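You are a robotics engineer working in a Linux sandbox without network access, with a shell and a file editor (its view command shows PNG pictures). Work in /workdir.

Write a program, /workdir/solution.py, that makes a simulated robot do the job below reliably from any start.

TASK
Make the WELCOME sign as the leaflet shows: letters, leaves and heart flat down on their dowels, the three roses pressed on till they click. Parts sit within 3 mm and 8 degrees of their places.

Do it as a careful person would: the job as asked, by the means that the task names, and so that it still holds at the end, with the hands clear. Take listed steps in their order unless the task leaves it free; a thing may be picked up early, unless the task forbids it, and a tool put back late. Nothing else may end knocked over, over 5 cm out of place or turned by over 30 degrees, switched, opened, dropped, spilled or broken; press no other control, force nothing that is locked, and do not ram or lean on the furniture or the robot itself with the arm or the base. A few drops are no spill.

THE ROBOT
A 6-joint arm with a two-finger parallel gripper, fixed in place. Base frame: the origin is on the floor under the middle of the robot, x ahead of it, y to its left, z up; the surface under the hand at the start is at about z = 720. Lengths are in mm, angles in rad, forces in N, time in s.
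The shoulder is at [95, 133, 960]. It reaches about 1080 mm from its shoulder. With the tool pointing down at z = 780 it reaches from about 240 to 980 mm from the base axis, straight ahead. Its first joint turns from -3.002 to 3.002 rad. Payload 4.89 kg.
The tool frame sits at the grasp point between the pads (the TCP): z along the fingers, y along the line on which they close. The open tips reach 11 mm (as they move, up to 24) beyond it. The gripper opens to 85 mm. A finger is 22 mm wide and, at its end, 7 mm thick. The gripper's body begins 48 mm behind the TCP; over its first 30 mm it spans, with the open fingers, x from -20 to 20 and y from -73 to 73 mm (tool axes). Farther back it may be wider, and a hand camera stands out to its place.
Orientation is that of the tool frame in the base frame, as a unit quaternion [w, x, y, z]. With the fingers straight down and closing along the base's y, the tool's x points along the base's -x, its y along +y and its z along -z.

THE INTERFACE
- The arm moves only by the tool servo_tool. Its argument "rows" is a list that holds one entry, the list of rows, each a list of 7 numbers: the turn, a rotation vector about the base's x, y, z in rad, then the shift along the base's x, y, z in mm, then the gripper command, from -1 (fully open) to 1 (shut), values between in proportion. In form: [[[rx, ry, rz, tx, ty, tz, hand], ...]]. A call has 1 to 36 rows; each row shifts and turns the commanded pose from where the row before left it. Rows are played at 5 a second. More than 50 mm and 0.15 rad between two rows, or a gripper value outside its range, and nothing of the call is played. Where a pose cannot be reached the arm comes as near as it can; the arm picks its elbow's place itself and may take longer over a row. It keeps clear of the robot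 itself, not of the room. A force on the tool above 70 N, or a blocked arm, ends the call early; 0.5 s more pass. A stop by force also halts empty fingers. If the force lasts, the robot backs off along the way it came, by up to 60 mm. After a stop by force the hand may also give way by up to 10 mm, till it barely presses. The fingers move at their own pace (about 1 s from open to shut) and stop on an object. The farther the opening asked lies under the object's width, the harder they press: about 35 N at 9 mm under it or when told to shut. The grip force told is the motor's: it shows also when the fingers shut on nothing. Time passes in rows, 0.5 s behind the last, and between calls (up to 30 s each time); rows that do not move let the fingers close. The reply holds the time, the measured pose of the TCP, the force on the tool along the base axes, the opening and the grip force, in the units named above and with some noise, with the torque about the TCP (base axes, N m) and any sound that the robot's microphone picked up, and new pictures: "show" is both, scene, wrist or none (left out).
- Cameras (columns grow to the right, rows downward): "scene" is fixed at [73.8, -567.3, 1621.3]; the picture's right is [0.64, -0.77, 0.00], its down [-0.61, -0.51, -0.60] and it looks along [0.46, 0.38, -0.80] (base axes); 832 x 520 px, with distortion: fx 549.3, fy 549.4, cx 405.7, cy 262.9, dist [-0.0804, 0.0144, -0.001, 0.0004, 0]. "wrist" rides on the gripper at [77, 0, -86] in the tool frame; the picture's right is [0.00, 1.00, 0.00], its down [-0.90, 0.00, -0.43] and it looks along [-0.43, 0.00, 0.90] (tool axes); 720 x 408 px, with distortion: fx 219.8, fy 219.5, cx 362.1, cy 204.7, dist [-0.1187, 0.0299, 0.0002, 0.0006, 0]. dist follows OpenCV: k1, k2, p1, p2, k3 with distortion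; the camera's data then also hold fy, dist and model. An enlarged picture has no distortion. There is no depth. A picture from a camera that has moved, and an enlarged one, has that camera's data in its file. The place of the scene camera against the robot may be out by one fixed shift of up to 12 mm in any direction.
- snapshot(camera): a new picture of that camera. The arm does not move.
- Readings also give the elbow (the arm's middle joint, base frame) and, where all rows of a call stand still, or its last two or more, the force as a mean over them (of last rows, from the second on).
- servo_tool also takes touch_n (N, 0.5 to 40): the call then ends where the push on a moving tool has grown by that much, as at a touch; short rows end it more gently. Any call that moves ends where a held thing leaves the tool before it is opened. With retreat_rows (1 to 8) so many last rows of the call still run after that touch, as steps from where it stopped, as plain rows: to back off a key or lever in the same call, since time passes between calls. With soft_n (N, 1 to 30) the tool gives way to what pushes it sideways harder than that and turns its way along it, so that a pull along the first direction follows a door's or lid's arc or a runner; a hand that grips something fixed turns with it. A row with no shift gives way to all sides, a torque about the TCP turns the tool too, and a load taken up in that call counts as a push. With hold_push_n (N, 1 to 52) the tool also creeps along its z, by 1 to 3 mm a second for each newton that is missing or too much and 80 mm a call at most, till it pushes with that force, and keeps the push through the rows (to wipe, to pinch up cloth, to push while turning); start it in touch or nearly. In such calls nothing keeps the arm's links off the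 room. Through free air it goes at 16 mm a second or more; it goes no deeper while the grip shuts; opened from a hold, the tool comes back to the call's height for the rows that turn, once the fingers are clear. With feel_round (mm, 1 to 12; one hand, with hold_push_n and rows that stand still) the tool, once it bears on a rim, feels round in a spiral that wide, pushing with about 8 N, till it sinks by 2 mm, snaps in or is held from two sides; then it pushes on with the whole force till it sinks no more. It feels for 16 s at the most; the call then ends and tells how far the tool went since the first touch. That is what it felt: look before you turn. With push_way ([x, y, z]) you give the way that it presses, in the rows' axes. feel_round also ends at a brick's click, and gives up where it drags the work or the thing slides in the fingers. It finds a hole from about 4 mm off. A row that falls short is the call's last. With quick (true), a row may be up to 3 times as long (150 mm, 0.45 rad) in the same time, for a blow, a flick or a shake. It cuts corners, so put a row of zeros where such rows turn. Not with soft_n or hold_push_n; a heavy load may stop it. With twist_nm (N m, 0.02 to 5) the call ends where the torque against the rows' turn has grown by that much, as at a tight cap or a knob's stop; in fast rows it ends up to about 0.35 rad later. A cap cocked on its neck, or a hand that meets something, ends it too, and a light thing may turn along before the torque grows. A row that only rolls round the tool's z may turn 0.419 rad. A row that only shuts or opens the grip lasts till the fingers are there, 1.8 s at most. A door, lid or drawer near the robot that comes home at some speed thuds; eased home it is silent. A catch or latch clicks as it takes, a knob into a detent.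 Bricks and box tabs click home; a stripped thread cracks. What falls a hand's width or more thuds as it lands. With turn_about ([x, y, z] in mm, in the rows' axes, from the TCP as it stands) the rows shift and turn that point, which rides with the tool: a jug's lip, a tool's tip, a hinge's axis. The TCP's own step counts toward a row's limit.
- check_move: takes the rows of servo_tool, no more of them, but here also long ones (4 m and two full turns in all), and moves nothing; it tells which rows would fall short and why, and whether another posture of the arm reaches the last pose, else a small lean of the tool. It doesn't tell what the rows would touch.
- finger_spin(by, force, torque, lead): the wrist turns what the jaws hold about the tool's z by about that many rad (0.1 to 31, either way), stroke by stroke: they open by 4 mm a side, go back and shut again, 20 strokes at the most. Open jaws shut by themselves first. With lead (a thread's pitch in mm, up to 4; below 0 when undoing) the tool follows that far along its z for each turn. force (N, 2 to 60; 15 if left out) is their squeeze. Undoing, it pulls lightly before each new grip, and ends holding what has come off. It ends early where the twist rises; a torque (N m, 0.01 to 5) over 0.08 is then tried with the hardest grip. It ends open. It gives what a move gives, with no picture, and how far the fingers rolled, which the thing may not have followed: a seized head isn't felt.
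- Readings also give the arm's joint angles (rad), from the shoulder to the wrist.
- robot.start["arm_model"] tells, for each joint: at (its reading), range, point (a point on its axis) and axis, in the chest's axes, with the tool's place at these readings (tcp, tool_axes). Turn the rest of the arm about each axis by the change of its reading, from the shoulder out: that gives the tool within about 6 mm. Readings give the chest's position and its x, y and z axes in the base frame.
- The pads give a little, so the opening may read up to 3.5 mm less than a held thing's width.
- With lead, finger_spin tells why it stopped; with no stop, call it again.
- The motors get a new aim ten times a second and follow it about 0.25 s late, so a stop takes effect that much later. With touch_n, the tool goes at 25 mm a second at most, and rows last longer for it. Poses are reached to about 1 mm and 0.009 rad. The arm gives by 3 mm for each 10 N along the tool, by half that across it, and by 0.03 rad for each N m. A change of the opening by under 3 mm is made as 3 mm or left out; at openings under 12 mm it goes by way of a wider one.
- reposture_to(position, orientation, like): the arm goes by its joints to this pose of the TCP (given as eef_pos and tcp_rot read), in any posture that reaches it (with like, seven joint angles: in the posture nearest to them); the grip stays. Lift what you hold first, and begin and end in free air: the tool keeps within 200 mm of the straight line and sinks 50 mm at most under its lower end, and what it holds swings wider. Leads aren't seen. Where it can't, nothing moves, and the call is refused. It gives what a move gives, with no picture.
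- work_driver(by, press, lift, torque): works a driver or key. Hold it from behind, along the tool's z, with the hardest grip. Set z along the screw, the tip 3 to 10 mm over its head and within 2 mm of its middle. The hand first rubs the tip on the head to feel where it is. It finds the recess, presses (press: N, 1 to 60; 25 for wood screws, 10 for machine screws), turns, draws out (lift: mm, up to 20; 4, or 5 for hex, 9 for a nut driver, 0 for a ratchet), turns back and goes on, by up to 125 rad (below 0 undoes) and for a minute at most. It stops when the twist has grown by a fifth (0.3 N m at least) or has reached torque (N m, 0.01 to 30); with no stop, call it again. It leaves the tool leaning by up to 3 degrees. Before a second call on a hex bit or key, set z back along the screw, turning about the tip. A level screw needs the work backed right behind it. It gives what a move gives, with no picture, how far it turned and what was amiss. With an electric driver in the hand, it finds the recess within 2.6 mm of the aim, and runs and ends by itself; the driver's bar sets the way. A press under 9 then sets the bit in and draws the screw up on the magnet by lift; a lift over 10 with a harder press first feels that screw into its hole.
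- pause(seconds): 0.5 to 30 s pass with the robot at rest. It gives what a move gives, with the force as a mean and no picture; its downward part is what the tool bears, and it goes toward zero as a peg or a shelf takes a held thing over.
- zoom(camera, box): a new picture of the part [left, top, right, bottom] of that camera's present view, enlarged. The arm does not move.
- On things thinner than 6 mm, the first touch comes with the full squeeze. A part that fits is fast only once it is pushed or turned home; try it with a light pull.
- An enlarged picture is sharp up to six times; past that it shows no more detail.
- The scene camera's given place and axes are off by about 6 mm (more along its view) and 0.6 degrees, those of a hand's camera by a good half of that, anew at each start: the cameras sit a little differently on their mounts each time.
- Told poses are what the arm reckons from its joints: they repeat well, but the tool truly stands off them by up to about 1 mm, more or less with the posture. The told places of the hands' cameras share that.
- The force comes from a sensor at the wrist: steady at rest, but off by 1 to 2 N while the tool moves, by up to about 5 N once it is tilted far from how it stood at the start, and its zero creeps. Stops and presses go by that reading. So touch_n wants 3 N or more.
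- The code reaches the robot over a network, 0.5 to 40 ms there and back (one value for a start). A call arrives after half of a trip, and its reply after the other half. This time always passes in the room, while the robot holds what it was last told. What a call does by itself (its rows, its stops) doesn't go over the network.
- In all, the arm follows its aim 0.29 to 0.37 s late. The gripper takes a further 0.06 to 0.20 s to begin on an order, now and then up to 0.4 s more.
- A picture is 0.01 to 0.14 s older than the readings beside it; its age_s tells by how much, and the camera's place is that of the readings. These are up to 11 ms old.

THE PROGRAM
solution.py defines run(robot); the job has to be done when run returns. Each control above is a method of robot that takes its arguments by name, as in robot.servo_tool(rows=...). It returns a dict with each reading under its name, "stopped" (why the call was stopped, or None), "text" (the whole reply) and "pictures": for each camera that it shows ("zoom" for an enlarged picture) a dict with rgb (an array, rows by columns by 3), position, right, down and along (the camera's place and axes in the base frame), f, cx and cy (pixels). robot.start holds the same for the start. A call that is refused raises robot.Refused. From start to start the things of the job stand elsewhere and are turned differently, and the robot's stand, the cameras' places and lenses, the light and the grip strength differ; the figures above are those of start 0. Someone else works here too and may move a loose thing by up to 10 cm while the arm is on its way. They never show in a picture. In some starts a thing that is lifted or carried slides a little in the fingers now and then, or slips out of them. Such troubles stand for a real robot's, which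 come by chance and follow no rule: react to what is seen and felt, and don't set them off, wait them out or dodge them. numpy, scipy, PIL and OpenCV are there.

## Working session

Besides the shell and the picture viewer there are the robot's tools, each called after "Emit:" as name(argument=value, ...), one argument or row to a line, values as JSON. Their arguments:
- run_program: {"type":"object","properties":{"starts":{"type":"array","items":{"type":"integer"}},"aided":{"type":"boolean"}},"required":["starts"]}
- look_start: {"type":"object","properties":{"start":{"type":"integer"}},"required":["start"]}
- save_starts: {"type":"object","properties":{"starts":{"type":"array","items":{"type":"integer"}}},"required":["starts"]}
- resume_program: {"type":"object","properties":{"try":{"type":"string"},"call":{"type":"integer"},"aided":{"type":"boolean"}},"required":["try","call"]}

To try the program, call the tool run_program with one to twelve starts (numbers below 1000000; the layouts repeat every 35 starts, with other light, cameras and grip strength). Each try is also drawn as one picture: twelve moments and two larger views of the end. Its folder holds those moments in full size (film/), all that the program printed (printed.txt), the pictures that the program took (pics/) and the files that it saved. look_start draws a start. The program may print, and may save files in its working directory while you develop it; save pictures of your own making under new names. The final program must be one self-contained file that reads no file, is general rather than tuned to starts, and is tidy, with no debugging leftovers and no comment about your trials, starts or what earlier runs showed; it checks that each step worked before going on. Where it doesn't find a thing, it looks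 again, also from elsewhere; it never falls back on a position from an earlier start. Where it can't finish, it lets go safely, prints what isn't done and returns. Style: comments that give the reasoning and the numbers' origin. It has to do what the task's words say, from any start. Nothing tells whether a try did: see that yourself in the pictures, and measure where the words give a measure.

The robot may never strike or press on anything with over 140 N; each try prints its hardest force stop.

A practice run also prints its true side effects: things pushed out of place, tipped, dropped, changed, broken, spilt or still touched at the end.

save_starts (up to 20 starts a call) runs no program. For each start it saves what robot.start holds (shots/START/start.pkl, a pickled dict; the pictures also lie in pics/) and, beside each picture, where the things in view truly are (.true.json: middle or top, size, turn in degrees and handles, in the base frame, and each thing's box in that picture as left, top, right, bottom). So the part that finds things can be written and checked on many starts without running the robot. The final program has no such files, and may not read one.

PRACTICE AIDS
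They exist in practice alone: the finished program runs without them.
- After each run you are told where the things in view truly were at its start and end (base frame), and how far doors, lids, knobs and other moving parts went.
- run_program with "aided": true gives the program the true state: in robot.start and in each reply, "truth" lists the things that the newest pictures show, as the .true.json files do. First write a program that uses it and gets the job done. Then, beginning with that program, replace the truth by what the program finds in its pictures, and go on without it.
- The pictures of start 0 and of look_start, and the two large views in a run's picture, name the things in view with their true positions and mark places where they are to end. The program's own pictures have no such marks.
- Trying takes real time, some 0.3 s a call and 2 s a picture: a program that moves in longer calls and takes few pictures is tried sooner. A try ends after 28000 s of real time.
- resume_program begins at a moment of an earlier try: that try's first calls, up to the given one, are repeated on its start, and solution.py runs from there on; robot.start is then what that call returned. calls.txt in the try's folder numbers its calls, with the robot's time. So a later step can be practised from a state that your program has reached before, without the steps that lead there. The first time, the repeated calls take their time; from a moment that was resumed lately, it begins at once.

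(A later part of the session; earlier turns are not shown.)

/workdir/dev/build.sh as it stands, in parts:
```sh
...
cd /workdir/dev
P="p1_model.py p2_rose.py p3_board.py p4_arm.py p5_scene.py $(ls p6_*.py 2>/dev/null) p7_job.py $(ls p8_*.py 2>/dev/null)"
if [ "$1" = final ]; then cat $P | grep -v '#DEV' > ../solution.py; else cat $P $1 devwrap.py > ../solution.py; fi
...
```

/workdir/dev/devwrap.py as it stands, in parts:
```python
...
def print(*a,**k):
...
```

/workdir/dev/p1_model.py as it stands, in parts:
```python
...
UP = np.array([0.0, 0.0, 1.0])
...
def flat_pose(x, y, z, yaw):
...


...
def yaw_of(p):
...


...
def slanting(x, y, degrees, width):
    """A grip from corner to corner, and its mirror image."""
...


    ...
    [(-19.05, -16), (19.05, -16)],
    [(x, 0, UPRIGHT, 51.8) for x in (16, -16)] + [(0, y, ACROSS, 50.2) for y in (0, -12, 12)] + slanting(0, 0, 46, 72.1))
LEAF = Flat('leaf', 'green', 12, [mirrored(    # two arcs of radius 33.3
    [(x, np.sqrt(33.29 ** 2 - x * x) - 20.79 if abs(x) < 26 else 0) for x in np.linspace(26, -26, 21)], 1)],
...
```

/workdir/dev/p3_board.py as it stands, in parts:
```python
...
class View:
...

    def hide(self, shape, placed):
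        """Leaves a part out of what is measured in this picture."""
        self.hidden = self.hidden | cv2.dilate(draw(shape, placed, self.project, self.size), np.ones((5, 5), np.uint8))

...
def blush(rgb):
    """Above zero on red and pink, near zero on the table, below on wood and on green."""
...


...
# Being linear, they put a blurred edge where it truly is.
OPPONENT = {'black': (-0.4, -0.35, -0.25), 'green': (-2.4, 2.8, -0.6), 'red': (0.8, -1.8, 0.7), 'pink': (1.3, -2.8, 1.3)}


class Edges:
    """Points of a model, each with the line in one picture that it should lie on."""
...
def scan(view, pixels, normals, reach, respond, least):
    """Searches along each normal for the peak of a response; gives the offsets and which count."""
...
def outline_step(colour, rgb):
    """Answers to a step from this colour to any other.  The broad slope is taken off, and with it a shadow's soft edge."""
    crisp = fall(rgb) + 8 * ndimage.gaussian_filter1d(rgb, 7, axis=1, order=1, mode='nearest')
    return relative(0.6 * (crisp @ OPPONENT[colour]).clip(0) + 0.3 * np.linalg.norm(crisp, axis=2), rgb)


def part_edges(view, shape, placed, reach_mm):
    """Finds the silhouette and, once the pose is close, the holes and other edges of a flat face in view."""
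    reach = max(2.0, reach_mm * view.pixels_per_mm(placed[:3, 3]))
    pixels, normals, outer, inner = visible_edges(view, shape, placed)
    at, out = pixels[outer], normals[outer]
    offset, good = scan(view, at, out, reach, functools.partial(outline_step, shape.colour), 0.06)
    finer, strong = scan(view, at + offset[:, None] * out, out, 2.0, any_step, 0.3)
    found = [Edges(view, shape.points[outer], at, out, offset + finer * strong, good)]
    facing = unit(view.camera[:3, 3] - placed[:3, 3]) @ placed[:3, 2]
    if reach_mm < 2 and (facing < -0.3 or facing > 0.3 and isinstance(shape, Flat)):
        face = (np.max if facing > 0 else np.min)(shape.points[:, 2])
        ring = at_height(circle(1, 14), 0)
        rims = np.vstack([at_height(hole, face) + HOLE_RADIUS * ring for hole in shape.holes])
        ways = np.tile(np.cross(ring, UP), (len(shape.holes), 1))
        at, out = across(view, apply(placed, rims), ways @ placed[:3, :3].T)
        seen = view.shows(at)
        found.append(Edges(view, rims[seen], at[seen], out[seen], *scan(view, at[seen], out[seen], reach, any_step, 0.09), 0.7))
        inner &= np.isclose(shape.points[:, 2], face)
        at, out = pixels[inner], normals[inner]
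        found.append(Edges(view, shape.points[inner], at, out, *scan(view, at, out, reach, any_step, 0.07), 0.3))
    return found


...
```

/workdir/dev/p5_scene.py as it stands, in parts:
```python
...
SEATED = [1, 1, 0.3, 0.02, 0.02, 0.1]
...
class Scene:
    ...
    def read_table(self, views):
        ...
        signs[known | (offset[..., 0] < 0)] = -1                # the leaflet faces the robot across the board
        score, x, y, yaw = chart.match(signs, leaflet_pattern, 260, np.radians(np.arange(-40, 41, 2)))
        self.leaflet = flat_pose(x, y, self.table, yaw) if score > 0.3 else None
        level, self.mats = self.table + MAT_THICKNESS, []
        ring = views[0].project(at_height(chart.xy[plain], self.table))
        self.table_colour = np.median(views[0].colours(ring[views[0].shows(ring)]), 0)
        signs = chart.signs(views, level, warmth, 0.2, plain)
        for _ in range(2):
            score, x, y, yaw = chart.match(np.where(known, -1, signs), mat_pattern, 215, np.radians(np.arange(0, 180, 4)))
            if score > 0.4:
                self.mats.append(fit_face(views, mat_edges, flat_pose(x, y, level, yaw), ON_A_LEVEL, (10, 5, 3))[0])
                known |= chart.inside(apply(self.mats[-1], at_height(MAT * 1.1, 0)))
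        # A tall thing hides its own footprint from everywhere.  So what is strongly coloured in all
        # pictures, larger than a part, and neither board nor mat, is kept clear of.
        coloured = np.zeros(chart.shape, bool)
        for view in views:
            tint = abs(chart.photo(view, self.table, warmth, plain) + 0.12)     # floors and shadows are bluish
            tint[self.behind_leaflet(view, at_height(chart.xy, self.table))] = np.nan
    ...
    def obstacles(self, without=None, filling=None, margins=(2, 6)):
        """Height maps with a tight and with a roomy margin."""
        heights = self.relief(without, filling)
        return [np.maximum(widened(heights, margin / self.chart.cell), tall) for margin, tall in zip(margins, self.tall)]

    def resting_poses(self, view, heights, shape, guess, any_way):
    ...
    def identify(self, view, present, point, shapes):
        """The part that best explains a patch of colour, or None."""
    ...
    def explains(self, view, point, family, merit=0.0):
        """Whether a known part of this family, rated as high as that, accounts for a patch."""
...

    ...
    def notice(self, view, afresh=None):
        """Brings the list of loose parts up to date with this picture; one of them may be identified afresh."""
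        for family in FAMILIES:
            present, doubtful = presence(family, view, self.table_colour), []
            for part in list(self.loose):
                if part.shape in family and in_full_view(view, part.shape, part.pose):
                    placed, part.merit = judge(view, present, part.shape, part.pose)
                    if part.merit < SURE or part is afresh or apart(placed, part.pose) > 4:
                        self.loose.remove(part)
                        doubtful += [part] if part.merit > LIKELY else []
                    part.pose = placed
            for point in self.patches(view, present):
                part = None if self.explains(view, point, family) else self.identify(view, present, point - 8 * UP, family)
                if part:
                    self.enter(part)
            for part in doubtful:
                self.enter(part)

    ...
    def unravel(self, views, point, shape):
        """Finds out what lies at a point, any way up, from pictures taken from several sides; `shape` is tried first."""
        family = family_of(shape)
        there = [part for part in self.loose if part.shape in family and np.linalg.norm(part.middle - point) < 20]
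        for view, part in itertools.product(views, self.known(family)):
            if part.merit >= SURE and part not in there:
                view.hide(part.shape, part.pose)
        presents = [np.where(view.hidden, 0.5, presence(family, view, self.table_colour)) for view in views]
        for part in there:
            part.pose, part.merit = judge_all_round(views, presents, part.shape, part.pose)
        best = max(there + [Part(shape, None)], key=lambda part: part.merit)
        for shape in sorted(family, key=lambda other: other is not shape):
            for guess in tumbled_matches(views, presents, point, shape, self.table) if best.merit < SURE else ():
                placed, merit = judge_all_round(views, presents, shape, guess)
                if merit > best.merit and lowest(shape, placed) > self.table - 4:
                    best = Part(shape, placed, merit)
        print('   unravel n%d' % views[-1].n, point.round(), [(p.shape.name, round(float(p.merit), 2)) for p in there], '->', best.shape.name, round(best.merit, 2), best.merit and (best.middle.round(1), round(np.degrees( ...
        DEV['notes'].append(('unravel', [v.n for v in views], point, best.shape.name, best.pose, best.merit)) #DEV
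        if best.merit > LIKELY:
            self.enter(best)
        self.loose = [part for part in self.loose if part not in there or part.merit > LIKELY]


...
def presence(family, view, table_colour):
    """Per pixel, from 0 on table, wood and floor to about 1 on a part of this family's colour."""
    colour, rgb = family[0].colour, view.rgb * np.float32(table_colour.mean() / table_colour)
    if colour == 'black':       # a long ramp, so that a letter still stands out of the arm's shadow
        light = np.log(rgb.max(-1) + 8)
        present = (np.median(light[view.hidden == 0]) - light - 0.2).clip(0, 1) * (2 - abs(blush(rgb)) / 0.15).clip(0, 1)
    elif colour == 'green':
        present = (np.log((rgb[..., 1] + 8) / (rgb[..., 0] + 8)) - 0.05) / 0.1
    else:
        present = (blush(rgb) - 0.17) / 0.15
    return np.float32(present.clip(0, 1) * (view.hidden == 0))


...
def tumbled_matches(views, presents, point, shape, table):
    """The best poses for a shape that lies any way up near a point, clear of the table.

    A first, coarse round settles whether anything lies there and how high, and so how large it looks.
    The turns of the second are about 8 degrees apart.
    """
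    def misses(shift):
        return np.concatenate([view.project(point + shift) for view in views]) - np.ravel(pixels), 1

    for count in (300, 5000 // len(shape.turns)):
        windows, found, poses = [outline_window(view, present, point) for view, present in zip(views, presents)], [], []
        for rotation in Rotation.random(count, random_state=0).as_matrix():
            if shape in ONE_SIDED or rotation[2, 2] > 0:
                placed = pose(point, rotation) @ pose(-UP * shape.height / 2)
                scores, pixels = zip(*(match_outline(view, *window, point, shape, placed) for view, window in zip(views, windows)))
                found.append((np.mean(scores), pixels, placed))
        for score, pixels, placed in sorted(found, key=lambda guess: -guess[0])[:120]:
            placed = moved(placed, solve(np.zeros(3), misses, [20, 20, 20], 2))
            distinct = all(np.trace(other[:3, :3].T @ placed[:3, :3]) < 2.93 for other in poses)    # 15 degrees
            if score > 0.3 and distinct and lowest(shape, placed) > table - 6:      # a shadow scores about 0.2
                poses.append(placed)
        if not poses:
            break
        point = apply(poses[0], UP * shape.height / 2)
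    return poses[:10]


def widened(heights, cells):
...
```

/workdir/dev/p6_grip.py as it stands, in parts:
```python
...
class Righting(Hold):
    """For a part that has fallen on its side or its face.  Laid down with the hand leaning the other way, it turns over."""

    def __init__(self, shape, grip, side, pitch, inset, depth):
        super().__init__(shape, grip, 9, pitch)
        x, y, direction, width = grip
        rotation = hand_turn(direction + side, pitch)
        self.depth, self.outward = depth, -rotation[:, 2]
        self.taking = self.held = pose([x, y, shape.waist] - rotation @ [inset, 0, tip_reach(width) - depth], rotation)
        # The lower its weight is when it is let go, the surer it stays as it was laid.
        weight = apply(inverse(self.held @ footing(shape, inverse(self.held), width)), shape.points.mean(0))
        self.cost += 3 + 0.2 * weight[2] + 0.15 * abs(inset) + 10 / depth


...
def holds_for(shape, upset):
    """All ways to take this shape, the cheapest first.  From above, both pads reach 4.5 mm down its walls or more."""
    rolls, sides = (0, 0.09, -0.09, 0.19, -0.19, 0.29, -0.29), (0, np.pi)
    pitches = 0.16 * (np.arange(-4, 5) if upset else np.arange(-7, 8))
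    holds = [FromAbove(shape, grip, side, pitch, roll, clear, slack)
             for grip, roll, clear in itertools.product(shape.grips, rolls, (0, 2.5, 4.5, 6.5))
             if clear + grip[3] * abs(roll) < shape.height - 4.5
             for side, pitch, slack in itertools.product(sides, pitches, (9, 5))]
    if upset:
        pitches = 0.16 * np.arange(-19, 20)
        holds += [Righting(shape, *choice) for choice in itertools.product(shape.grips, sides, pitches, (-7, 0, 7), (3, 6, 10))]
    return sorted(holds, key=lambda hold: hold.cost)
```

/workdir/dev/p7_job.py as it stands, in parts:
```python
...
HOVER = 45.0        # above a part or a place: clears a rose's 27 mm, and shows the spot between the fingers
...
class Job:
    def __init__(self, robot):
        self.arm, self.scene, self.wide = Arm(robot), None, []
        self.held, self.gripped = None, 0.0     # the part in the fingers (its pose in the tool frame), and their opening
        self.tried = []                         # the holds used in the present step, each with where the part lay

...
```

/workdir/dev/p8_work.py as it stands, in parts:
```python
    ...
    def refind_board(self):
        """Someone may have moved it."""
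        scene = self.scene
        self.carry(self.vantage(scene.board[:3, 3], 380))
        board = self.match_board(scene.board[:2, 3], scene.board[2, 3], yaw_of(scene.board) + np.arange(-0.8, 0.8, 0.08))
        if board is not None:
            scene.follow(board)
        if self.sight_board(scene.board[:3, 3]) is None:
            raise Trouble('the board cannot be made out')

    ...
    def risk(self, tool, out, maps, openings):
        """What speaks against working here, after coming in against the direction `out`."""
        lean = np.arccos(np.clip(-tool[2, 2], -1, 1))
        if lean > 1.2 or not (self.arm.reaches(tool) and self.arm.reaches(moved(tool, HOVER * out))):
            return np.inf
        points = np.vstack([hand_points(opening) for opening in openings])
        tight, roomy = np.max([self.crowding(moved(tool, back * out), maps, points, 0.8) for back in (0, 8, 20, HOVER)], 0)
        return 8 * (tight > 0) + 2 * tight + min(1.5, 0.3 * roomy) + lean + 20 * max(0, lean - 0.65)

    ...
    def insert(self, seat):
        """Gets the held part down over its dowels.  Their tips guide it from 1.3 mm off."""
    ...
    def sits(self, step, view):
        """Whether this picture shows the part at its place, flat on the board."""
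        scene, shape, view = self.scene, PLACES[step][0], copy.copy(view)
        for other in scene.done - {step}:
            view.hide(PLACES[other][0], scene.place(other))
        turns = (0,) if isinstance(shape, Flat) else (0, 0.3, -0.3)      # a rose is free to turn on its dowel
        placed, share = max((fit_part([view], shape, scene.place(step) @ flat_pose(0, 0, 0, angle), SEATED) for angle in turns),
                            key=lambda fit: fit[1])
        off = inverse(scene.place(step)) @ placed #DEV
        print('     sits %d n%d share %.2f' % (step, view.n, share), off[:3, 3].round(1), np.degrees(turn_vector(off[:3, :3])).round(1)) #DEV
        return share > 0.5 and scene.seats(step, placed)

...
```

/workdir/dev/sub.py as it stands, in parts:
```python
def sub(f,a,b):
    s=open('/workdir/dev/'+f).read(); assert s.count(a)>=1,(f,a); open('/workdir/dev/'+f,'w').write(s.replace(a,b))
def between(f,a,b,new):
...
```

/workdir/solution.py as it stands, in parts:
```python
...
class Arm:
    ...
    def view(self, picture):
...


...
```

```bash
cd /workdir/dev; cat > /tmp/wrap.py <<'EOF'
import sys; sys.path.insert(0,'/workdir/dev')
from sub import sub
sub('p1_model.py', "for y in (0, -12, 12)] + slanting(0, 0, 46, 72.1))", "for y in (0, -12, 12)]\n    + slanting(0, 0, 46, 72.1))")
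sub('p3_board.py', "'green': (-2.4, 2.8, -0.6), 'red'", "'green': (-2.4, 2.8, -0.6),\n            'red'")
sub('p3_board.py', "Answers to a step from this colour to any other.  The broad slope is taken off, and with it a shadow's soft edge.", "Answers to a step from this colour to any other.  Taking off the broad slope drops a shadow's soft edge.")
sub('p3_board.py', "found.append(Edges(view, rims[seen], at[seen], out[seen], *scan(view, at[seen], out[seen], reach, any_step, 0.09), 0.7))", "found.append(Edges(view, rims[seen], at[seen], out[seen],\n                           *scan(view, at[seen], out[seen], reach, any_step, 0.09), 0.7))")
sub('p5_scene.py', "mat_pattern, 215, np.radians(np.arange(0, 180, 4)))", "mat_pattern, 215,\n                                           np.radians(np.arange(0, 180, 4)))")
sub('p5_scene.py', "return [np.maximum(widened(heights, margin / self.chart.cell), tall) for margin, tall in zip(margins, self.tall)]", "return [np.maximum(widened(heights, margin / self.chart.cell), tall)\n                for margin, tall in zip(margins, self.tall)]")
sub('p5_scene.py', "part = None if self.explains(view, point, family) else self.identify(view, present, point - 8 * UP, family)", "part = (None if self.explains(view, point, family)\n                        else self.identify(view, present, point - 8 * UP, family))")
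sub('p5_scene.py', "from pictures taken from several sides; `shape` is tried first.", "in pictures from several sides; `shape` is tried first.")
sub('p5_scene.py', "present = (np.median(light[view.hidden == 0]) - light - 0.2).clip(0, 1) * (2 - abs(blush(rgb)) / 0.15).clip(0, 1)", "present = ((np.median(light[view.hidden == 0]) - light - 0.2).clip(0, 1)\n                   * (2 - abs(blush(rgb)) / 0.15).clip(0, 1))")
sub('p5_scene.py', "shape, placed) for view, window in zip(views, windows)))", "shape, placed)\n                                       for view, window in zip(views, windows)))")
sub('p6_grip.py', "For a part that has fallen on its side or its face.  Laid down with the hand leaning the other way, it turns over.", "For a part on its side or its face.  Laid down with the hand leaning the other way, it turns over.")
sub('p6_grip.py', "holds += [Righting(shape, *choice) for choice in", "holds += [Righting(shape, *choice)\n                  for choice in")
sub('p7_job.py', "# the part in the fingers (its pose in the tool frame), and their opening", "# the part in the fingers (posed in the tool frame), and their opening")
sub('p8_work.py', "scene.board[2, 3], yaw_of(scene.board) + np.arange(-0.8, 0.8, 0.08))", "scene.board[2, 3],\n                                 yaw_of(scene.board) + np.arange(-0.8, 0.8, 0.08))")
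sub('p8_work.py', "maps, points, 0.8) for back in (0, 8, 20, HOVER)], 0)", "maps, points, 0.8)\n                               for back in (0, 8, 20, HOVER)], 0)")
sub('p8_work.py', "flat_pose(0, 0, 0, angle), SEATED) for angle in turns),\n                            key=lambda fit: fit[1])", "flat_pose(0, 0, 0, angle), SEATED)\n                             for angle in turns), key=lambda fit: fit[1])")
EOF
python3 /tmp/wrap.py && ./build.sh final && cd .. && awk 'length>120' solution.py | wc -l && python3 - <<'EOF'
import ast
def norm(p):
    t=ast.parse(open(p).read())
    for n in ast.walk(t):
        if isinstance(n,(ast.FunctionDef,ast.ClassDef,ast.Module)) and n.body and isinstance(n.body[0],ast.Expr) and isinstance(getattr(n.body[0],'value',None),ast.Constant):
            n.body[0].value.value=''
    return ast.dump(t)
print(norm('solution.py')==norm('dev/bak/final_a.py'))
EOF
python3 -m pyflakes solution.py 2>&1 | head; grep -nE "open\(|DEV|truth|start [0-9]|trial|pickle" solution.py; cp solution.py dev/bak/final_b.py; md5sum solution.py
```

```text
0
True
python3.13: No module named pyflakes
206ce92dd6b4028b708492ed2b0251b5  solution.py
```

Emit:
run_program(
  starts=[20,21,22,23,24,25,26,27,28,29],
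)

```text
start 20: the program ran to its end; ended at 1055 s after 527 calls; force stops 0; side effects: none; picture: runs/020_start20/film.png
truly, at the start (base frame, mm): round sign board middle [690.0, -65.0, 735.0], turned -90.0 degrees; wooden letter w middle [655.0, 187.0, 736.0], turned -95.0 degrees; wooden letter e middle [736.0, 323.0, 736.0], turned -103.0 degrees; wooden letter l middle [482.0, 272.0, 727.0], turned 149.0 degrees; wooden letter c middle [732.0, 236.0, 736.0], turned 140.0 degrees; wooden letter o middle [531.0, 342.0, 736.0], turned 93.0 degrees; wooden letter m middle [818.0, 186.0, 732.0], turned -116.0 degrees; wooden letter e middle [871.0, 277.0, 727.0], turned 114.0 degrees; wooden leaf middle [742.0, -353.0, 735.0], turned -152.0 degrees; wooden leaf middle [674.0, -578.0, 726.0], turned 151.0 degrees; wooden leaf middle [598.0, -287.0, 735.0], turned 164.0 degrees; wooden leaf middle [655.0, -317.0, 735.0], turned -91.0 degrees; wooden leaf middle [505.0, -557.0, 726.0], turned -10.0 degrees; wooden leaf middle [705.0, -290.0, 735.0], turned 85.0 degrees; wooden heart middle [656.0, 260.0, 735.0], turned -92.0 degrees; large rose middle [636.0, -405.0, 742.0], turned 50.0 degrees
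truly, at the end (base frame, mm): round sign board middle [690.0, -65.0, 735.0], turned -90.0 degrees; wooden letter w middle [689.0, 73.0, 748.0], turned -90.0 degrees; wooden letter e middle [689.0, 21.0, 748.0], turned -90.0 degrees; wooden letter l middle [690.0, -19.0, 748.0], turned -90.0 degrees; wooden letter c middle [690.0, -63.0, 748.0], turned -90.0 degrees; wooden letter o middle [690.0, -112.0, 748.0], turned -90.0 degrees; wooden letter m middle [690.0, -166.0, 748.0], turned -90.0 degrees; wooden letter e middle [689.0, -214.0, 748.0], turned -90.0 degrees; wooden leaf middle [607.0, -180.0, 747.0], turned 132.0 degrees; wooden leaf middle [606.0, 50.0, 747.0], turned -130.0 degrees; wooden leaf middle [578.0, -125.0, 747.0], turned -78.0 degrees; wooden leaf middle [578.0, -5.0, 747.0], turned 78.0 degrees; wooden leaf middle [778.0, -177.0, 747.0], turned 65.0 degrees; wooden heart middle [578.0, -65.0, 747.0], turned -90.0 degrees; large rose middle [808.0, -65.0, 755.0], turned -39.0 degrees; small rose middle [796.0, -123.0, 753.0], turned 117.0 degrees
Trying again: stopped in row 28: the held thing left the tool; the commanded pose is now the measured one
Trying again: stopped in row 8: the held thing left the tool; the commanded pose is now the measured one
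The sign is made.

start 21: the program ran to its end; ended at 946 s after 492 calls; force stops 0; side effects: none; picture: runs/020_start21/film.png
truly, at the start (base frame, mm): round sign board middle [690.0, -65.0, 735.0], turned -90.0 degrees; wooden letter w middle [655.0, 187.0, 736.0], turned -95.0 degrees; wooden letter e middle [856.0, 361.0, 727.0], turned -156.0 degrees; wooden letter l middle [471.0, 230.0, 727.0], turned 136.0 degrees; wooden letter c middle [573.0, 276.0, 736.0], turned -3.0 degrees; wooden letter o middle [586.0, 355.0, 736.0], turned 41.0 degrees; wooden letter m middle [910.0, 237.0, 727.0], turned 82.0 degrees; wooden letter e middle [829.0, 169.0, 727.0], turned -27.0 degrees; wooden leaf middle [804.0, -314.0, 731.0], turned 110.0 degrees; wooden leaf middle [509.0, -303.0, 733.0], turned 47.0 degrees; wooden leaf middle [740.0, -509.0, 731.0], turned 164.0 degrees; wooden leaf middle [655.0, -317.0, 735.0], turned -91.0 degrees; wooden leaf middle [504.0, -475.0, 731.0], turned 120.0 degrees; wooden leaf middle [587.0, -373.0, 735.0], turned -61.0 degrees; wooden heart middle [656.0, 260.0, 735.0], turned -92.0 degrees; large rose middle [655.0, -390.0, 742.0], turned 0.0 degrees
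truly, at the end (base frame, mm): round sign board middle [690.0, -65.0, 735.0], turned -90.0 degrees; wooden letter w middle [690.0, 73.0, 748.0], turned -90.0 degrees; wooden letter e middle [691.0, -215.0, 748.0], turned -90.0 degrees; wooden letter l middle [690.0, -18.0, 748.0], turned -90.0 degrees; wooden letter c middle [690.0, -62.0, 748.0], turned -90.0 degrees; wooden letter o middle [690.0, -112.0, 748.0], turned -90.0 degrees; wooden letter m middle [690.0, -166.0, 748.0], turned -90.0 degrees; wooden letter e middle [690.0, 21.0, 748.0], turned -90.0 degrees; wooden leaf middle [578.0, -125.0, 747.0], turned -78.0 degrees; wooden leaf middle [578.0, -5.0, 747.0], turned -102.0 degrees; wooden leaf middle [607.0, -180.0, 747.0], turned -47.0 degrees; wooden leaf middle [778.0, 47.0, 747.0], turned 114.0 degrees; wooden leaf middle [607.0, 50.0, 747.0], turned -133.0 degrees; wooden leaf middle [778.0, -176.0, 747.0], turned 66.0 degrees; wooden heart middle [578.0, -65.0, 747.0], turned -90.0 degrees; large rose middle [808.0, -65.0, 755.0], turned -90.0 degrees
Trying again: the fingers closed on something else
The sign is made.

start 22: the program ran to its end; ended at 1042 s after 506 calls; force stops 0; side effects: none; picture: runs/020_start22/film.png
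truly, at the start (base frame, mm): round sign board middle [778.0, -68.0, 735.0], turned -89.0 degrees; wooden letter w middle [718.0, 192.0, 736.0], turned 178.0 degrees; wooden letter e middle [599.0, 206.0, 733.0], turned 114.0 degrees; wooden letter l middle [686.0, 391.0, 731.0], turned 37.0 degrees; wooden letter c middle [686.0, 291.0, 736.0], turned -46.0 degrees; wooden letter o middle [953.0, 250.0, 727.0], turned -122.0 degrees; wooden letter m middle [777.0, 360.0, 736.0], turned 170.0 degrees; wooden letter e middle [858.0, 381.0, 733.0], turned -92.0 degrees; wooden leaf middle [948.0, -321.0, 726.0], turned 49.0 degrees; wooden leaf middle [822.0, -480.0, 735.0], turned 112.0 degrees; wooden leaf middle [674.0, -567.0, 726.0], turned 38.0 degrees; wooden leaf middle [781.0, -314.0, 735.0], turned 110.0 degrees; wooden leaf middle [597.0, -385.0, 731.0], turned 32.0 degrees; wooden leaf middle [603.0, -528.0, 726.0], turned -8.0 degrees; wooden heart middle [756.0, 260.0, 735.0], turned -92.0 degrees; large rose middle [767.0, -403.0, 742.0], turned -92.0 degrees
truly, at the end (base frame, mm): round sign board middle [778.0, -68.0, 735.0], turned -89.0 degrees; wooden letter w middle [775.0, 70.0, 748.0], turned -89.0 degrees; wooden letter e middle [776.0, 18.0, 748.0], turned -88.0 degrees; wooden letter l middle [777.0, -22.0, 748.0], turned -88.0 degrees; wooden letter c middle [777.0, -65.0, 748.0], turned -89.0 degrees; wooden letter o middle [780.0, -115.0, 748.0], turned 91.0 degrees; wooden letter m middle [781.0, -169.0, 748.0], turned -89.0 degrees; wooden letter e middle [781.0, -217.0, 748.0], turned -89.0 degrees; wooden leaf middle [668.0, -131.0, 747.0], turned -77.0 degrees; wooden leaf middle [693.0, 46.0, 747.0], turned -131.0 degrees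; wooden leaf middle [868.0, -177.0, 747.0], turned -113.0 degrees; wooden leaf middle [863.0, 46.0, 747.0], turned -64.0 degrees; wooden leaf middle [697.0, -185.0, 747.0], turned -46.0 degrees; wooden leaf middle [665.0, -11.0, 747.0], turned 79.0 degrees; wooden heart middle [666.0, -71.0, 747.0], turned -89.0 degrees; large rose middle [896.0, -65.0, 755.0], turned 168.0 degrees
Trying again: stopped in row 9: the held thing left the tool; the commanded pose is now the measured one
The sign is made.

start 23: the program ran to its end; ended at 954 s after 518 calls; force stops 0; side effects: none; picture: runs/020_start23/film.png
truly, at the start (base frame, mm): round sign board middle [733.0, -12.0, 735.0], turned -91.0 degrees; wooden letter w middle [730.0, 232.0, 736.0], turned -14.0 degrees; wooden letter e middle [941.0, 271.0, 727.0], turned 34.0 degrees; wooden letter l middle [634.0, 278.0, 736.0], turned 46.0 degrees; wooden letter c middle [794.0, 334.0, 736.0], turned 84.0 degrees; wooden letter o middle [627.0, 400.0, 736.0], turned -71.0 degrees; wooden letter m middle [808.0, 431.0, 734.0], turned 108.0 degrees; wooden letter e middle [927.0, 359.0, 727.0], turned 14.0 degrees; wooden leaf middle [905.0, -242.0, 726.0], turned -179.0 degrees; wooden leaf middle [913.0, -354.0, 726.0], turned 160.0 degrees; wooden leaf middle [533.0, -405.0, 726.0], turned -129.0 degrees; wooden leaf middle [705.0, -267.0, 735.0], turned -91.0 degrees; wooden leaf middle [735.0, -491.0, 726.0], turned -17.0 degrees; wooden leaf middle [925.0, -425.0, 726.0], turned 157.0 degrees; wooden heart middle [725.0, 304.0, 735.0], turned 11.0 degrees; large rose middle [705.0, -340.0, 742.0], turned 0.0 degrees
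truly, at the end (base frame, mm): round sign board middle [733.0, -12.0, 735.0], turned -91.0 degrees; wooden letter w middle [735.0, 127.0, 748.0], turned -91.0 degrees; wooden letter e middle [732.0, -161.0, 748.0], turned -91.0 degrees; wooden letter l middle [734.0, 34.0, 748.0], turned -91.0 degrees; wooden letter c middle [733.0, -9.0, 748.0], turned -91.0 degrees; wooden letter o middle [733.0, -59.0, 748.0], turned 90.0 degrees; wooden letter m middle [732.0, -113.0, 748.0], turned -91.0 degrees; wooden letter e middle [734.0, 75.0, 748.0], turned -91.0 degrees; wooden leaf middle [823.0, 99.0, 747.0], turned 113.0 degrees; wooden leaf middle [622.0, 49.0, 747.0], turned -103.0 degrees; wooden leaf middle [649.0, -126.0, 747.0], turned 131.0 degrees; wooden leaf middle [651.0, 104.0, 747.0], turned 47.0 degrees; wooden leaf middle [819.0, -125.0, 747.0], turned 65.0 degrees; wooden leaf middle [621.0, -71.0, 747.0], turned -79.0 degrees; wooden heart middle [621.0, -11.0, 747.0], turned -91.0 degrees; large rose middle [851.0, -14.0, 755.0], turned -90.0 degrees
Trying again: stopped in row 13: the held thing left the tool; the commanded pose is now the measured one
Trying again: stopped in row 6: the held thing left the tool; the commanded pose is now the measured one
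The sign is made.

start 24: the program ran to its end; ended at 1313 s after 631 calls; force stops 0; side effects: none; picture: runs/020_start24/film.png
truly, at the start (base frame, mm): round sign board middle [517.0, 432.0, 735.0], turned -47.0 degrees; wooden letter w middle [313.0, 581.0, 736.0], turned -49.0 degrees; wooden letter e middle [131.0, 653.0, 736.0], turned -6.0 degrees; wooden letter l middle [174.0, 720.0, 727.0], turned -69.0 degrees; wooden letter c middle [222.0, 516.0, 736.0], turned -55.0 degrees; wooden letter o middle [299.0, 774.0, 736.0], turned -27.0 degrees; wooden letter m middle [135.0, 559.0, 736.0], turned 28.0 degrees; wooden letter e middle [434.0, 721.0, 727.0], turned 39.0 degrees; wooden leaf middle [813.0, 291.0, 735.0], turned -114.0 degrees; wooden leaf middle [567.0, 119.0, 726.0], turned -125.0 degrees; wooden leaf middle [859.0, 89.0, 726.0], turned 43.0 degrees; wooden leaf middle [687.0, 239.0, 735.0], turned -46.0 degrees; wooden leaf middle [909.0, 290.0, 726.0], turned -166.0 degrees; wooden leaf middle [640.0, 108.0, 735.0], turned 169.0 degrees; wooden heart middle [255.0, 662.0, 735.0], turned -151.0 degrees; large rose middle [739.0, 187.0, 742.0], turned 45.0 degrees
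truly, at the end (base frame, mm): round sign board middle [517.0, 432.0, 735.0], turned -47.0 degrees; wooden letter w middle [421.0, 533.0, 748.0], turned -47.0 degrees; wooden letter e middle [619.0, 324.0, 748.0], turned -47.0 degrees; wooden letter l middle [485.0, 466.0, 748.0], turned -46.0 degrees; wooden letter c middle [515.0, 434.0, 748.0], turned -46.0 degrees; wooden letter o middle [549.0, 399.0, 748.0], turned 133.0 degrees; wooden letter m middle [586.0, 359.0, 748.0], turned -47.0 degrees; wooden letter e middle [458.0, 495.0, 748.0], turned -47.0 degrees; wooden leaf middle [504.0, 574.0, 747.0], turned 158.0 degrees; wooden leaf middle [535.0, 292.0, 747.0], turned 176.0 degrees; wooden leaf middle [477.0, 312.0, 747.0], turned -35.0 degrees; wooden leaf middle [657.0, 412.0, 747.0], turned 109.0 degrees; wooden leaf middle [377.0, 459.0, 747.0], turned 91.0 degrees; wooden leaf middle [395.0, 399.0, 747.0], turned -59.0 degrees; wooden heart middle [435.0, 355.0, 747.0], turned -47.0 degrees; large rose middle [602.0, 513.0, 755.0], turned 5.0 degrees
Trying again: the letter C is no longer where it was
The sign is made.

start 25: the program ran to its end; ended at 950 s after 498 calls; force stops 0; side effects: none; picture: runs/020_start25/film.png
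truly, at the start (base frame, mm): round sign board middle [677.0, -114.0, 735.0], turned -87.0 degrees; wooden letter w middle [655.0, 137.0, 736.0], turned -95.0 degrees; wooden letter e middle [916.0, 236.0, 727.0], turned -132.0 degrees; wooden letter l middle [870.0, 126.0, 727.0], turned -19.0 degrees; wooden letter c middle [524.0, 286.0, 736.0], turned -155.0 degrees; wooden letter o middle [547.0, 160.0, 736.0], turned -126.0 degrees; wooden letter m middle [745.0, 340.0, 732.0], turned 9.0 degrees; wooden letter e middle [734.0, 165.0, 736.0], turned -99.0 degrees; wooden leaf middle [779.0, -349.0, 735.0], turned -162.0 degrees; wooden leaf middle [595.0, -365.0, 735.0], turned -164.0 degrees; wooden leaf middle [485.0, -513.0, 726.0], turned -37.0 degrees; wooden leaf middle [655.0, -367.0, 735.0], turned -91.0 degrees; wooden leaf middle [758.0, -436.0, 735.0], turned -97.0 degrees; wooden leaf middle [771.0, -542.0, 735.0], turned 2.0 degrees; wooden heart middle [631.0, 211.0, 735.0], turned 80.0 degrees; large rose middle [655.0, -440.0, 742.0], turned 0.0 degrees
truly, at the end (base frame, mm): round sign board middle [677.0, -114.0, 735.0], turned -87.0 degrees; wooden letter w middle [671.0, 25.0, 748.0], turned -88.0 degrees; wooden letter e middle [674.0, -28.0, 748.0], turned -88.0 degrees; wooden letter l middle [675.0, -68.0, 748.0], turned -87.0 degrees; wooden letter c middle [678.0, -112.0, 748.0], turned -87.0 degrees; wooden letter o middle [679.0, -160.0, 748.0], turned 93.0 degrees; wooden letter m middle [682.0, -215.0, 748.0], turned -87.0 degrees; wooden letter e middle [684.0, -263.0, 748.0], turned -87.0 degrees; wooden leaf middle [760.0, 2.0, 747.0], turned 117.0 degrees; wooden leaf middle [770.0, -222.0, 747.0], turned 68.0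 degrees; wooden leaf middle [568.0, -180.0, 747.0], turned 105.0 degrees; wooden leaf middle [599.0, -233.0, 747.0], turned 135.0 degrees; wooden leaf middle [563.0, -59.0, 747.0], turned 80.0 degrees; wooden leaf middle [589.0, -2.0, 747.0], turned -130.0 degrees; wooden heart middle [565.0, -119.0, 747.0], turned -88.0 degrees; large rose middle [795.0, -109.0, 755.0], turned -88.0 degrees
Trying again: stopped in row 13: the held thing left the tool; the commanded pose is now the measured one
Trying again: the leaf is no longer where it was
The sign is made.

start 26: the program ran to its end; ended at 1715 s after 833 calls; force stops 0; side effects: none; picture: runs/020_start26/film.png
truly, at the start (base frame, mm): round sign board middle [531.0, 431.0, 735.0], turned -44.0 degrees; wooden letter w middle [331.0, 595.0, 736.0], turned -50.0 degrees; wooden letter e middle [263.0, 812.0, 733.0], turned 80.0 degrees; wooden letter l middle [417.0, 649.0, 736.0], turned -165.0 degrees; wooden letter c middle [173.0, 607.0, 736.0], turned 137.0 degrees; wooden letter o middle [186.0, 528.0, 734.0], turned -33.0 degrees; wooden letter m middle [332.0, 735.0, 736.0], turned 159.0 degrees; wooden letter e middle [500.0, 775.0, 727.0], turned -143.0 degrees; wooden leaf middle [849.0, 342.0, 726.0], turned -47.0 degrees; wooden leaf middle [796.0, -13.0, 726.0], turned -141.0 degrees; wooden leaf middle [694.0, 1.0, 726.0], turned -161.0 degrees; wooden leaf middle [666.0, 220.0, 735.0], turned 147.0 degrees; wooden leaf middle [943.0, 165.0, 726.0], turned -144.0 degrees; wooden leaf middle [888.0, 219.0, 735.0], turned -40.0 degrees; wooden heart middle [280.0, 648.0, 735.0], turned -47.0 degrees; large rose middle [718.0, 167.0, 742.0], turned 50.0 degrees
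truly, at the end (base frame, mm): round sign board middle [531.0, 431.0, 735.0], turned -44.0 degrees; wooden letter w middle [432.0, 528.0, 748.0], turned -44.0 degrees; wooden letter e middle [637.0, 327.0, 748.0], turned -44.0 degrees; wooden letter l middle [498.0, 464.0, 748.0], turned -44.0 degrees; wooden letter c middle [529.0, 433.0, 748.0], turned -45.0 degrees; wooden letter o middle [564.0, 398.0, 748.0], turned 136.0 degrees; wooden letter m middle [603.0, 360.0, 748.0], turned -45.0 degrees; wooden letter e middle [470.0, 491.0, 748.0], turned -45.0 degrees; wooden leaf middle [555.0, 291.0, 747.0], turned 178.0 degrees; wooden leaf middle [391.0, 453.0, 747.0], turned 93.0 degrees; wooden leaf middle [495.0, 309.0, 747.0], turned 147.0 degrees; wooden leaf middle [410.0, 394.0, 747.0], turned -56.0 degrees; wooden leaf middle [672.0, 416.0, 747.0], turned 111.0 degrees; wooden leaf middle [513.0, 573.0, 747.0], turned 160.0 degrees; wooden heart middle [453.0, 351.0, 747.0], turned -44.0 degrees; large rose middle [614.0, 515.0, 755.0], turned 8.0 degrees
Trying again: stopped in row 8: the held thing left the tool; the commanded pose is now the measured one
Trying again: there is no free place to look from
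Trying again: there is no free place to look from
Trying again: there is no free place to look from
Trying again: there is no free place to look from
Trying again: there is no free place to look from
Trying again: there is no free place to look from
Trying again: there is no free place to look from
Trying again: there is no free place to look from
Trying again: there is no free place to look from
Trying again: there is no free place to look from
Trying again: there is no free place to look from
Trying again: there is no free place to look from
Trying again: there is no free place to look from
Trying again: there is no free place to look from
Trying again: there is no free place to look from
Trying again: there is no free place to look from
Trying again: there is no free place to look from
Trying again: there is no free place to look from
Trying again: there is no free place to look from
Trying again: there is no free place to look from
Trying again: there is no free place to look from
Trying again: there is no free place to look from
Trying again: there is no free place to look from
Trying again: there is no free place to look from
Trying again: there is no free place to look from
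Trying again: there is no free place to look from
Trying again: there is no free place to look from
Trying again: there is no free place to look from
Trying again: there is no free place to look from
Trying again: there is no free place to look from
Not done: the small rose of step 17 is not on its dowels.

start 27: the program ran to its end; ended at 1356 s after 661 calls; force stops 0; side effects: none; picture: runs/020_start27/film.png
truly, at the start (base frame, mm): round sign board middle [685.0, -125.0, 735.0], turned -89.0 degrees; wooden letter w middle [655.0, 137.0, 736.0], turned -95.0 degrees; wooden letter e middle [636.0, 345.0, 727.0], turned -92.0 degrees; wooden letter l middle [499.0, 132.0, 727.0], turned -37.0 degrees; wooden letter c middle [892.0, 147.0, 727.0], turned 61.0 degrees; wooden letter o middle [546.0, 258.0, 736.0], turned -130.0 degrees; wooden letter m middle [749.0, 167.0, 736.0], turned -79.0 degrees; wooden letter e middle [919.0, 272.0, 727.0], turned -15.0 degrees; wooden leaf middle [772.0, -352.0, 735.0], turned 179.0 degrees; wooden leaf middle [683.0, -647.0, 726.0], turned -107.0 degrees; wooden leaf middle [567.0, -465.0, 735.0], turned 7.0 degrees; wooden leaf middle [712.0, -433.0, 735.0], turned 0.0 degrees; wooden leaf middle [756.0, -597.0, 726.0], turned -170.0 degrees; wooden leaf middle [495.0, -456.0, 726.0], turned 68.0 degrees; wooden heart middle [656.0, 210.0, 735.0], turned -92.0 degrees; large rose middle [639.0, -440.0, 742.0], turned -163.0 degrees
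truly, at the end (base frame, mm): round sign board middle [685.0, -125.0, 735.0], turned -89.0 degrees; wooden letter w middle [682.0, 14.0, 748.0], turned -89.0 degrees; wooden letter e middle [688.0, -274.0, 748.0], turned -88.0 degrees; wooden letter l middle [684.0, -79.0, 748.0], turned -88.0 degrees; wooden letter c middle [685.0, -121.0, 748.0], turned -89.0 degrees; wooden letter o middle [686.0, -172.0, 748.0], turned 91.0 degrees; wooden letter m middle [687.0, -225.0, 748.0], turned -89.0 degrees; wooden letter e middle [683.0, -38.0, 748.0], turned -89.0 degrees; wooden leaf middle [771.0, -11.0, 747.0], turned 115.0 degrees; wooden leaf middle [775.0, -234.0, 747.0], turned 67.0 degrees; wooden leaf middle [599.0, -11.0, 747.0], turned -131.0 degrees; wooden leaf middle [603.0, -241.0, 747.0], turned -47.0 degrees; wooden leaf middle [572.0, -67.0, 747.0], turned 79.0 degrees; wooden leaf middle [574.0, -186.0, 747.0], turned -77.0 degrees; wooden heart middle [572.0, -126.0, 747.0], turned -89.0 degrees; large rose middle [803.0, -122.0, 755.0], turned 116.0 degrees
The sign is made.

start 28: the program ran to its end; ended at 1741 s after 889 calls; force stops 0; side effects: none; picture: runs/020_start28/film.png
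truly, at the start (base frame, mm): round sign board middle [524.0, 436.0, 735.0], turned -46.0 degrees; wooden letter w middle [324.0, 584.0, 736.0], turned -51.0 degrees; wooden letter e middle [497.0, 752.0, 727.0], turned -44.0 degrees; wooden letter l middle [130.0, 614.0, 736.0], turned -81.0 degrees; wooden letter c middle [193.0, 561.0, 736.0], turned 117.0 degrees; wooden letter o middle [189.0, 756.0, 727.0], turned 145.0 degrees; wooden letter m middle [314.0, 816.0, 733.0], turned 44.0 degrees; wooden letter e middle [255.0, 519.0, 736.0], turned -12.0 degrees; wooden leaf middle [868.0, 327.0, 726.0], turned 85.0 degrees; wooden leaf middle [927.0, 263.0, 726.0], turned -115.0 degrees; wooden leaf middle [935.0, 113.0, 726.0], turned 102.0 degrees; wooden leaf middle [709.0, 265.0, 735.0], turned 139.0 degrees; wooden leaf middle [840.0, 55.0, 726.0], turned 100.0 degrees; wooden leaf middle [721.0, 62.0, 735.0], turned 55.0 degrees; wooden heart middle [262.0, 667.0, 735.0], turned 164.0 degrees; large rose middle [739.0, 187.0, 742.0], turned 45.0 degrees
truly, at the end (base frame, mm): round sign board middle [524.0, 436.0, 735.0], turned -46.0 degrees; wooden letter w middle [427.0, 535.0, 748.0], turned -46.0 degrees; wooden letter e middle [464.0, 498.0, 748.0], turned -45.0 degrees; wooden letter l middle [130.0, 614.0, 736.0], turned -81.0 degrees; wooden letter c middle [521.0, 438.0, 748.0], turned -46.0 degrees; wooden letter o middle [557.0, 402.0, 748.0], turned 134.0 degrees; wooden letter m middle [594.0, 364.0, 748.0], turned -46.0 degrees; wooden letter e middle [627.0, 329.0, 748.0], turned -46.0 degrees; wooden leaf middle [384.0, 461.0, 747.0], turned -88.0 degrees; wooden leaf middle [486.0, 315.0, 747.0], turned 146.0 degrees; wooden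 leaf middle [544.0, 295.0, 747.0], turned -3.0 degrees; wooden leaf middle [665.0, 417.0, 747.0], turned -69.0 degrees; wooden leaf middle [508.0, 577.0, 747.0], turned -21.0 degrees; wooden leaf middle [401.0, 401.0, 747.0], turned -58.0 degrees; wooden heart middle [444.0, 358.0, 747.0], turned -46.0 degrees; large rose middle [608.0, 518.0, 755.0], turned 6.0 degrees
Trying again: there is no free place to look from
Trying again: there is no free place to look from
Trying again: there is no free place to look from
Trying again: there is no free place to look from
Trying again: there is no free place to look from
Trying again: there is no free place to look from
Trying again: there is no free place to look from
Trying again: there is no free place to look from
Trying again: there is no free place to look from
Trying again: there is no free place to look from
Trying again: the small rose is no longer where it was
Trying again: there is no free place to look from
Trying again: there is no free place to look from
Trying again: there is no free place to look from
Trying again: there is no free place to look from
Trying again: there is no free place to look from
Trying again: there is no free place to look from
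Trying again: there is no free place to look from
Trying again: there is no free place to look from
Trying again: there is no free place to look from
Trying again: there is no free place to look from
Trying again: there is no free place to look from
Trying again: there is no free place to look from
Trying again: there is no free place to look from
Trying again: there is no free place to look from
Trying again: there is no free place to look from
Trying again: there is no free place to look from
Trying again: there is no free place to look from
Trying again: there is no free place to look from
Trying again: there is no free place to look from
Trying again: there is no free place to look from
Not done: the letter L of step 3 is not on its dowels.

start 29: the program ran to its end; ended at 884 s after 459 calls; force stops 0; side effects: none; picture: runs/020_start29/film.png
truly, at the start (base frame, mm): round sign board middle [628.0, -23.0, 735.0], turned -92.0 degrees; wooden letter w middle [605.0, 237.0, 736.0], turned -95.0 degrees; wooden letter e middle [697.0, 314.0, 736.0], turned -49.0 degrees; wooden letter l middle [451.0, 319.0, 733.0], turned 15.0 degrees; wooden letter c middle [677.0, 225.0, 736.0], turned -20.0 degrees; wooden letter o middle [805.0, 355.0, 727.0], turned -19.0 degrees; wooden letter m middle [576.0, 410.0, 736.0], turned 80.0 degrees; wooden letter e middle [503.0, 403.0, 736.0], turned 115.0 degrees; wooden leaf middle [723.0, -293.0, 735.0], turned 82.0 degrees; wooden leaf middle [820.0, -337.0, 726.0], turned -37.0 degrees; wooden leaf middle [586.0, -455.0, 733.0], turned -164.0 degrees; wooden leaf middle [603.0, -367.0, 735.0], turned -115.0 degrees; wooden leaf middle [459.0, -427.0, 733.0], turned -23.0 degrees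; wooden leaf middle [525.0, -304.0, 735.0], turned 70.0 degrees; wooden heart middle [606.0, 310.0, 735.0], turned -92.0 degrees; large rose middle [661.0, -287.0, 742.0], turned 13.0 degrees
truly, at the end (base frame, mm): round sign board middle [628.0, -23.0, 735.0], turned -92.0 degrees; wooden letter w middle [633.0, 115.0, 748.0], turned -92.0 degrees; wooden letter e middle [622.0, -172.0, 748.0], turned -92.0 degrees; wooden letter l middle [629.0, 23.0, 748.0], turned -92.0 degrees; wooden letter c middle [628.0, -20.0, 748.0], turned -92.0 degrees; wooden letter o middle [626.0, -70.0, 748.0], turned -92.0 degrees; wooden letter m middle [624.0, -124.0, 748.0], turned -92.0 degrees; wooden letter e middle [631.0, 64.0, 748.0], turned -92.0 degrees; wooden leaf middle [720.0, 86.0, 747.0], turned -68.0 degrees; wooden leaf middle [541.0, -135.0, 747.0], turned 130.0 degrees; wooden leaf middle [514.0, -78.0, 747.0], turned 100.0 degrees; wooden leaf middle [711.0, -138.0, 747.0], turned 63.0 degrees; wooden leaf middle [518.0, 42.0, 747.0], turned 76.0 degrees; wooden leaf middle [550.0, 95.0, 747.0], turned -135.0 degrees; wooden heart middle [516.0, -18.0, 747.0], turned -92.0 degrees; large rose middle [746.0, -27.0, 755.0], turned -92.0 degrees
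The sign is made.
```

```bash
cd /workdir/runs; ls 020_start28 | head; ls 020_start28/pics | wc -l; ls 020_start28/film; head -60 020_start28/calls.txt
```

```text
calls.txt
film
film.png
pics
printed.txt
solution.py
644
00_0s.png
01_40s.png
02_106s.png
03_198s.png
04_279s.png
05_413s.png
06_581s.png
07_812s.png
08_1062s.png
09_1314s.png
10_1536s.png
11_1741s.png
1 1.3 s servo_tool
2 2.9 s servo_tool
3 6.8 s servo_tool
4 6.8 s zoom
5 9.4 s servo_tool
6 9.4 s zoom
7 13.2 s servo_tool
8 13.2 s zoom
9 15.9 s servo_tool
10 16.0 s zoom
11 16.0 s zoom
12 19.9 s servo_tool
13 19.9 s zoom
14 19.9 s zoom
15 23.8 s servo_tool
16 23.8 s zoom
17 23.9 s zoom
18 25.7 s servo_tool
19 25.7 s zoom
20 25.8 s zoom
21 28.2 s servo_tool
22 28.2 s zoom
23 28.3 s zoom
24 30.1 s servo_tool
25 30.2 s zoom
26 30.2 s zoom
27 34.5 s servo_tool
28 34.5 s zoom
29 34.5 s zoom
30 40.5 s servo_tool
31 40.5 s zoom
32 49.3 s servo_tool
33 49.4 s zoom
34 50.5 s zoom
35 56.8 s servo_tool
36 56.8 s zoom
37 58.3 s zoom
38 70.2 s servo_tool
39 70.2 s zoom
40 71.7 s zoom
41 83.1 s servo_tool
42 83.1 s zoom
43 84.6 s zoom
44 92.4 s servo_tool
45 92.5 s zoom
46 106.1 s servo_tool
47 106.1 s zoom
48 111.6 s servo_tool
49 113.3 s servo_tool
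50 113.3 s zoom
51 116.6 s servo_tool
52 118.2 s servo_tool
53 119.9 s servo_tool
54 121.9 s servo_tool
55 124.1 s servo_tool
56 124.1 s zoom
57 124.2 s zoom
58 126.2 s servo_tool
59 128.4 s servo_tool
60 128.4 s zoom
```

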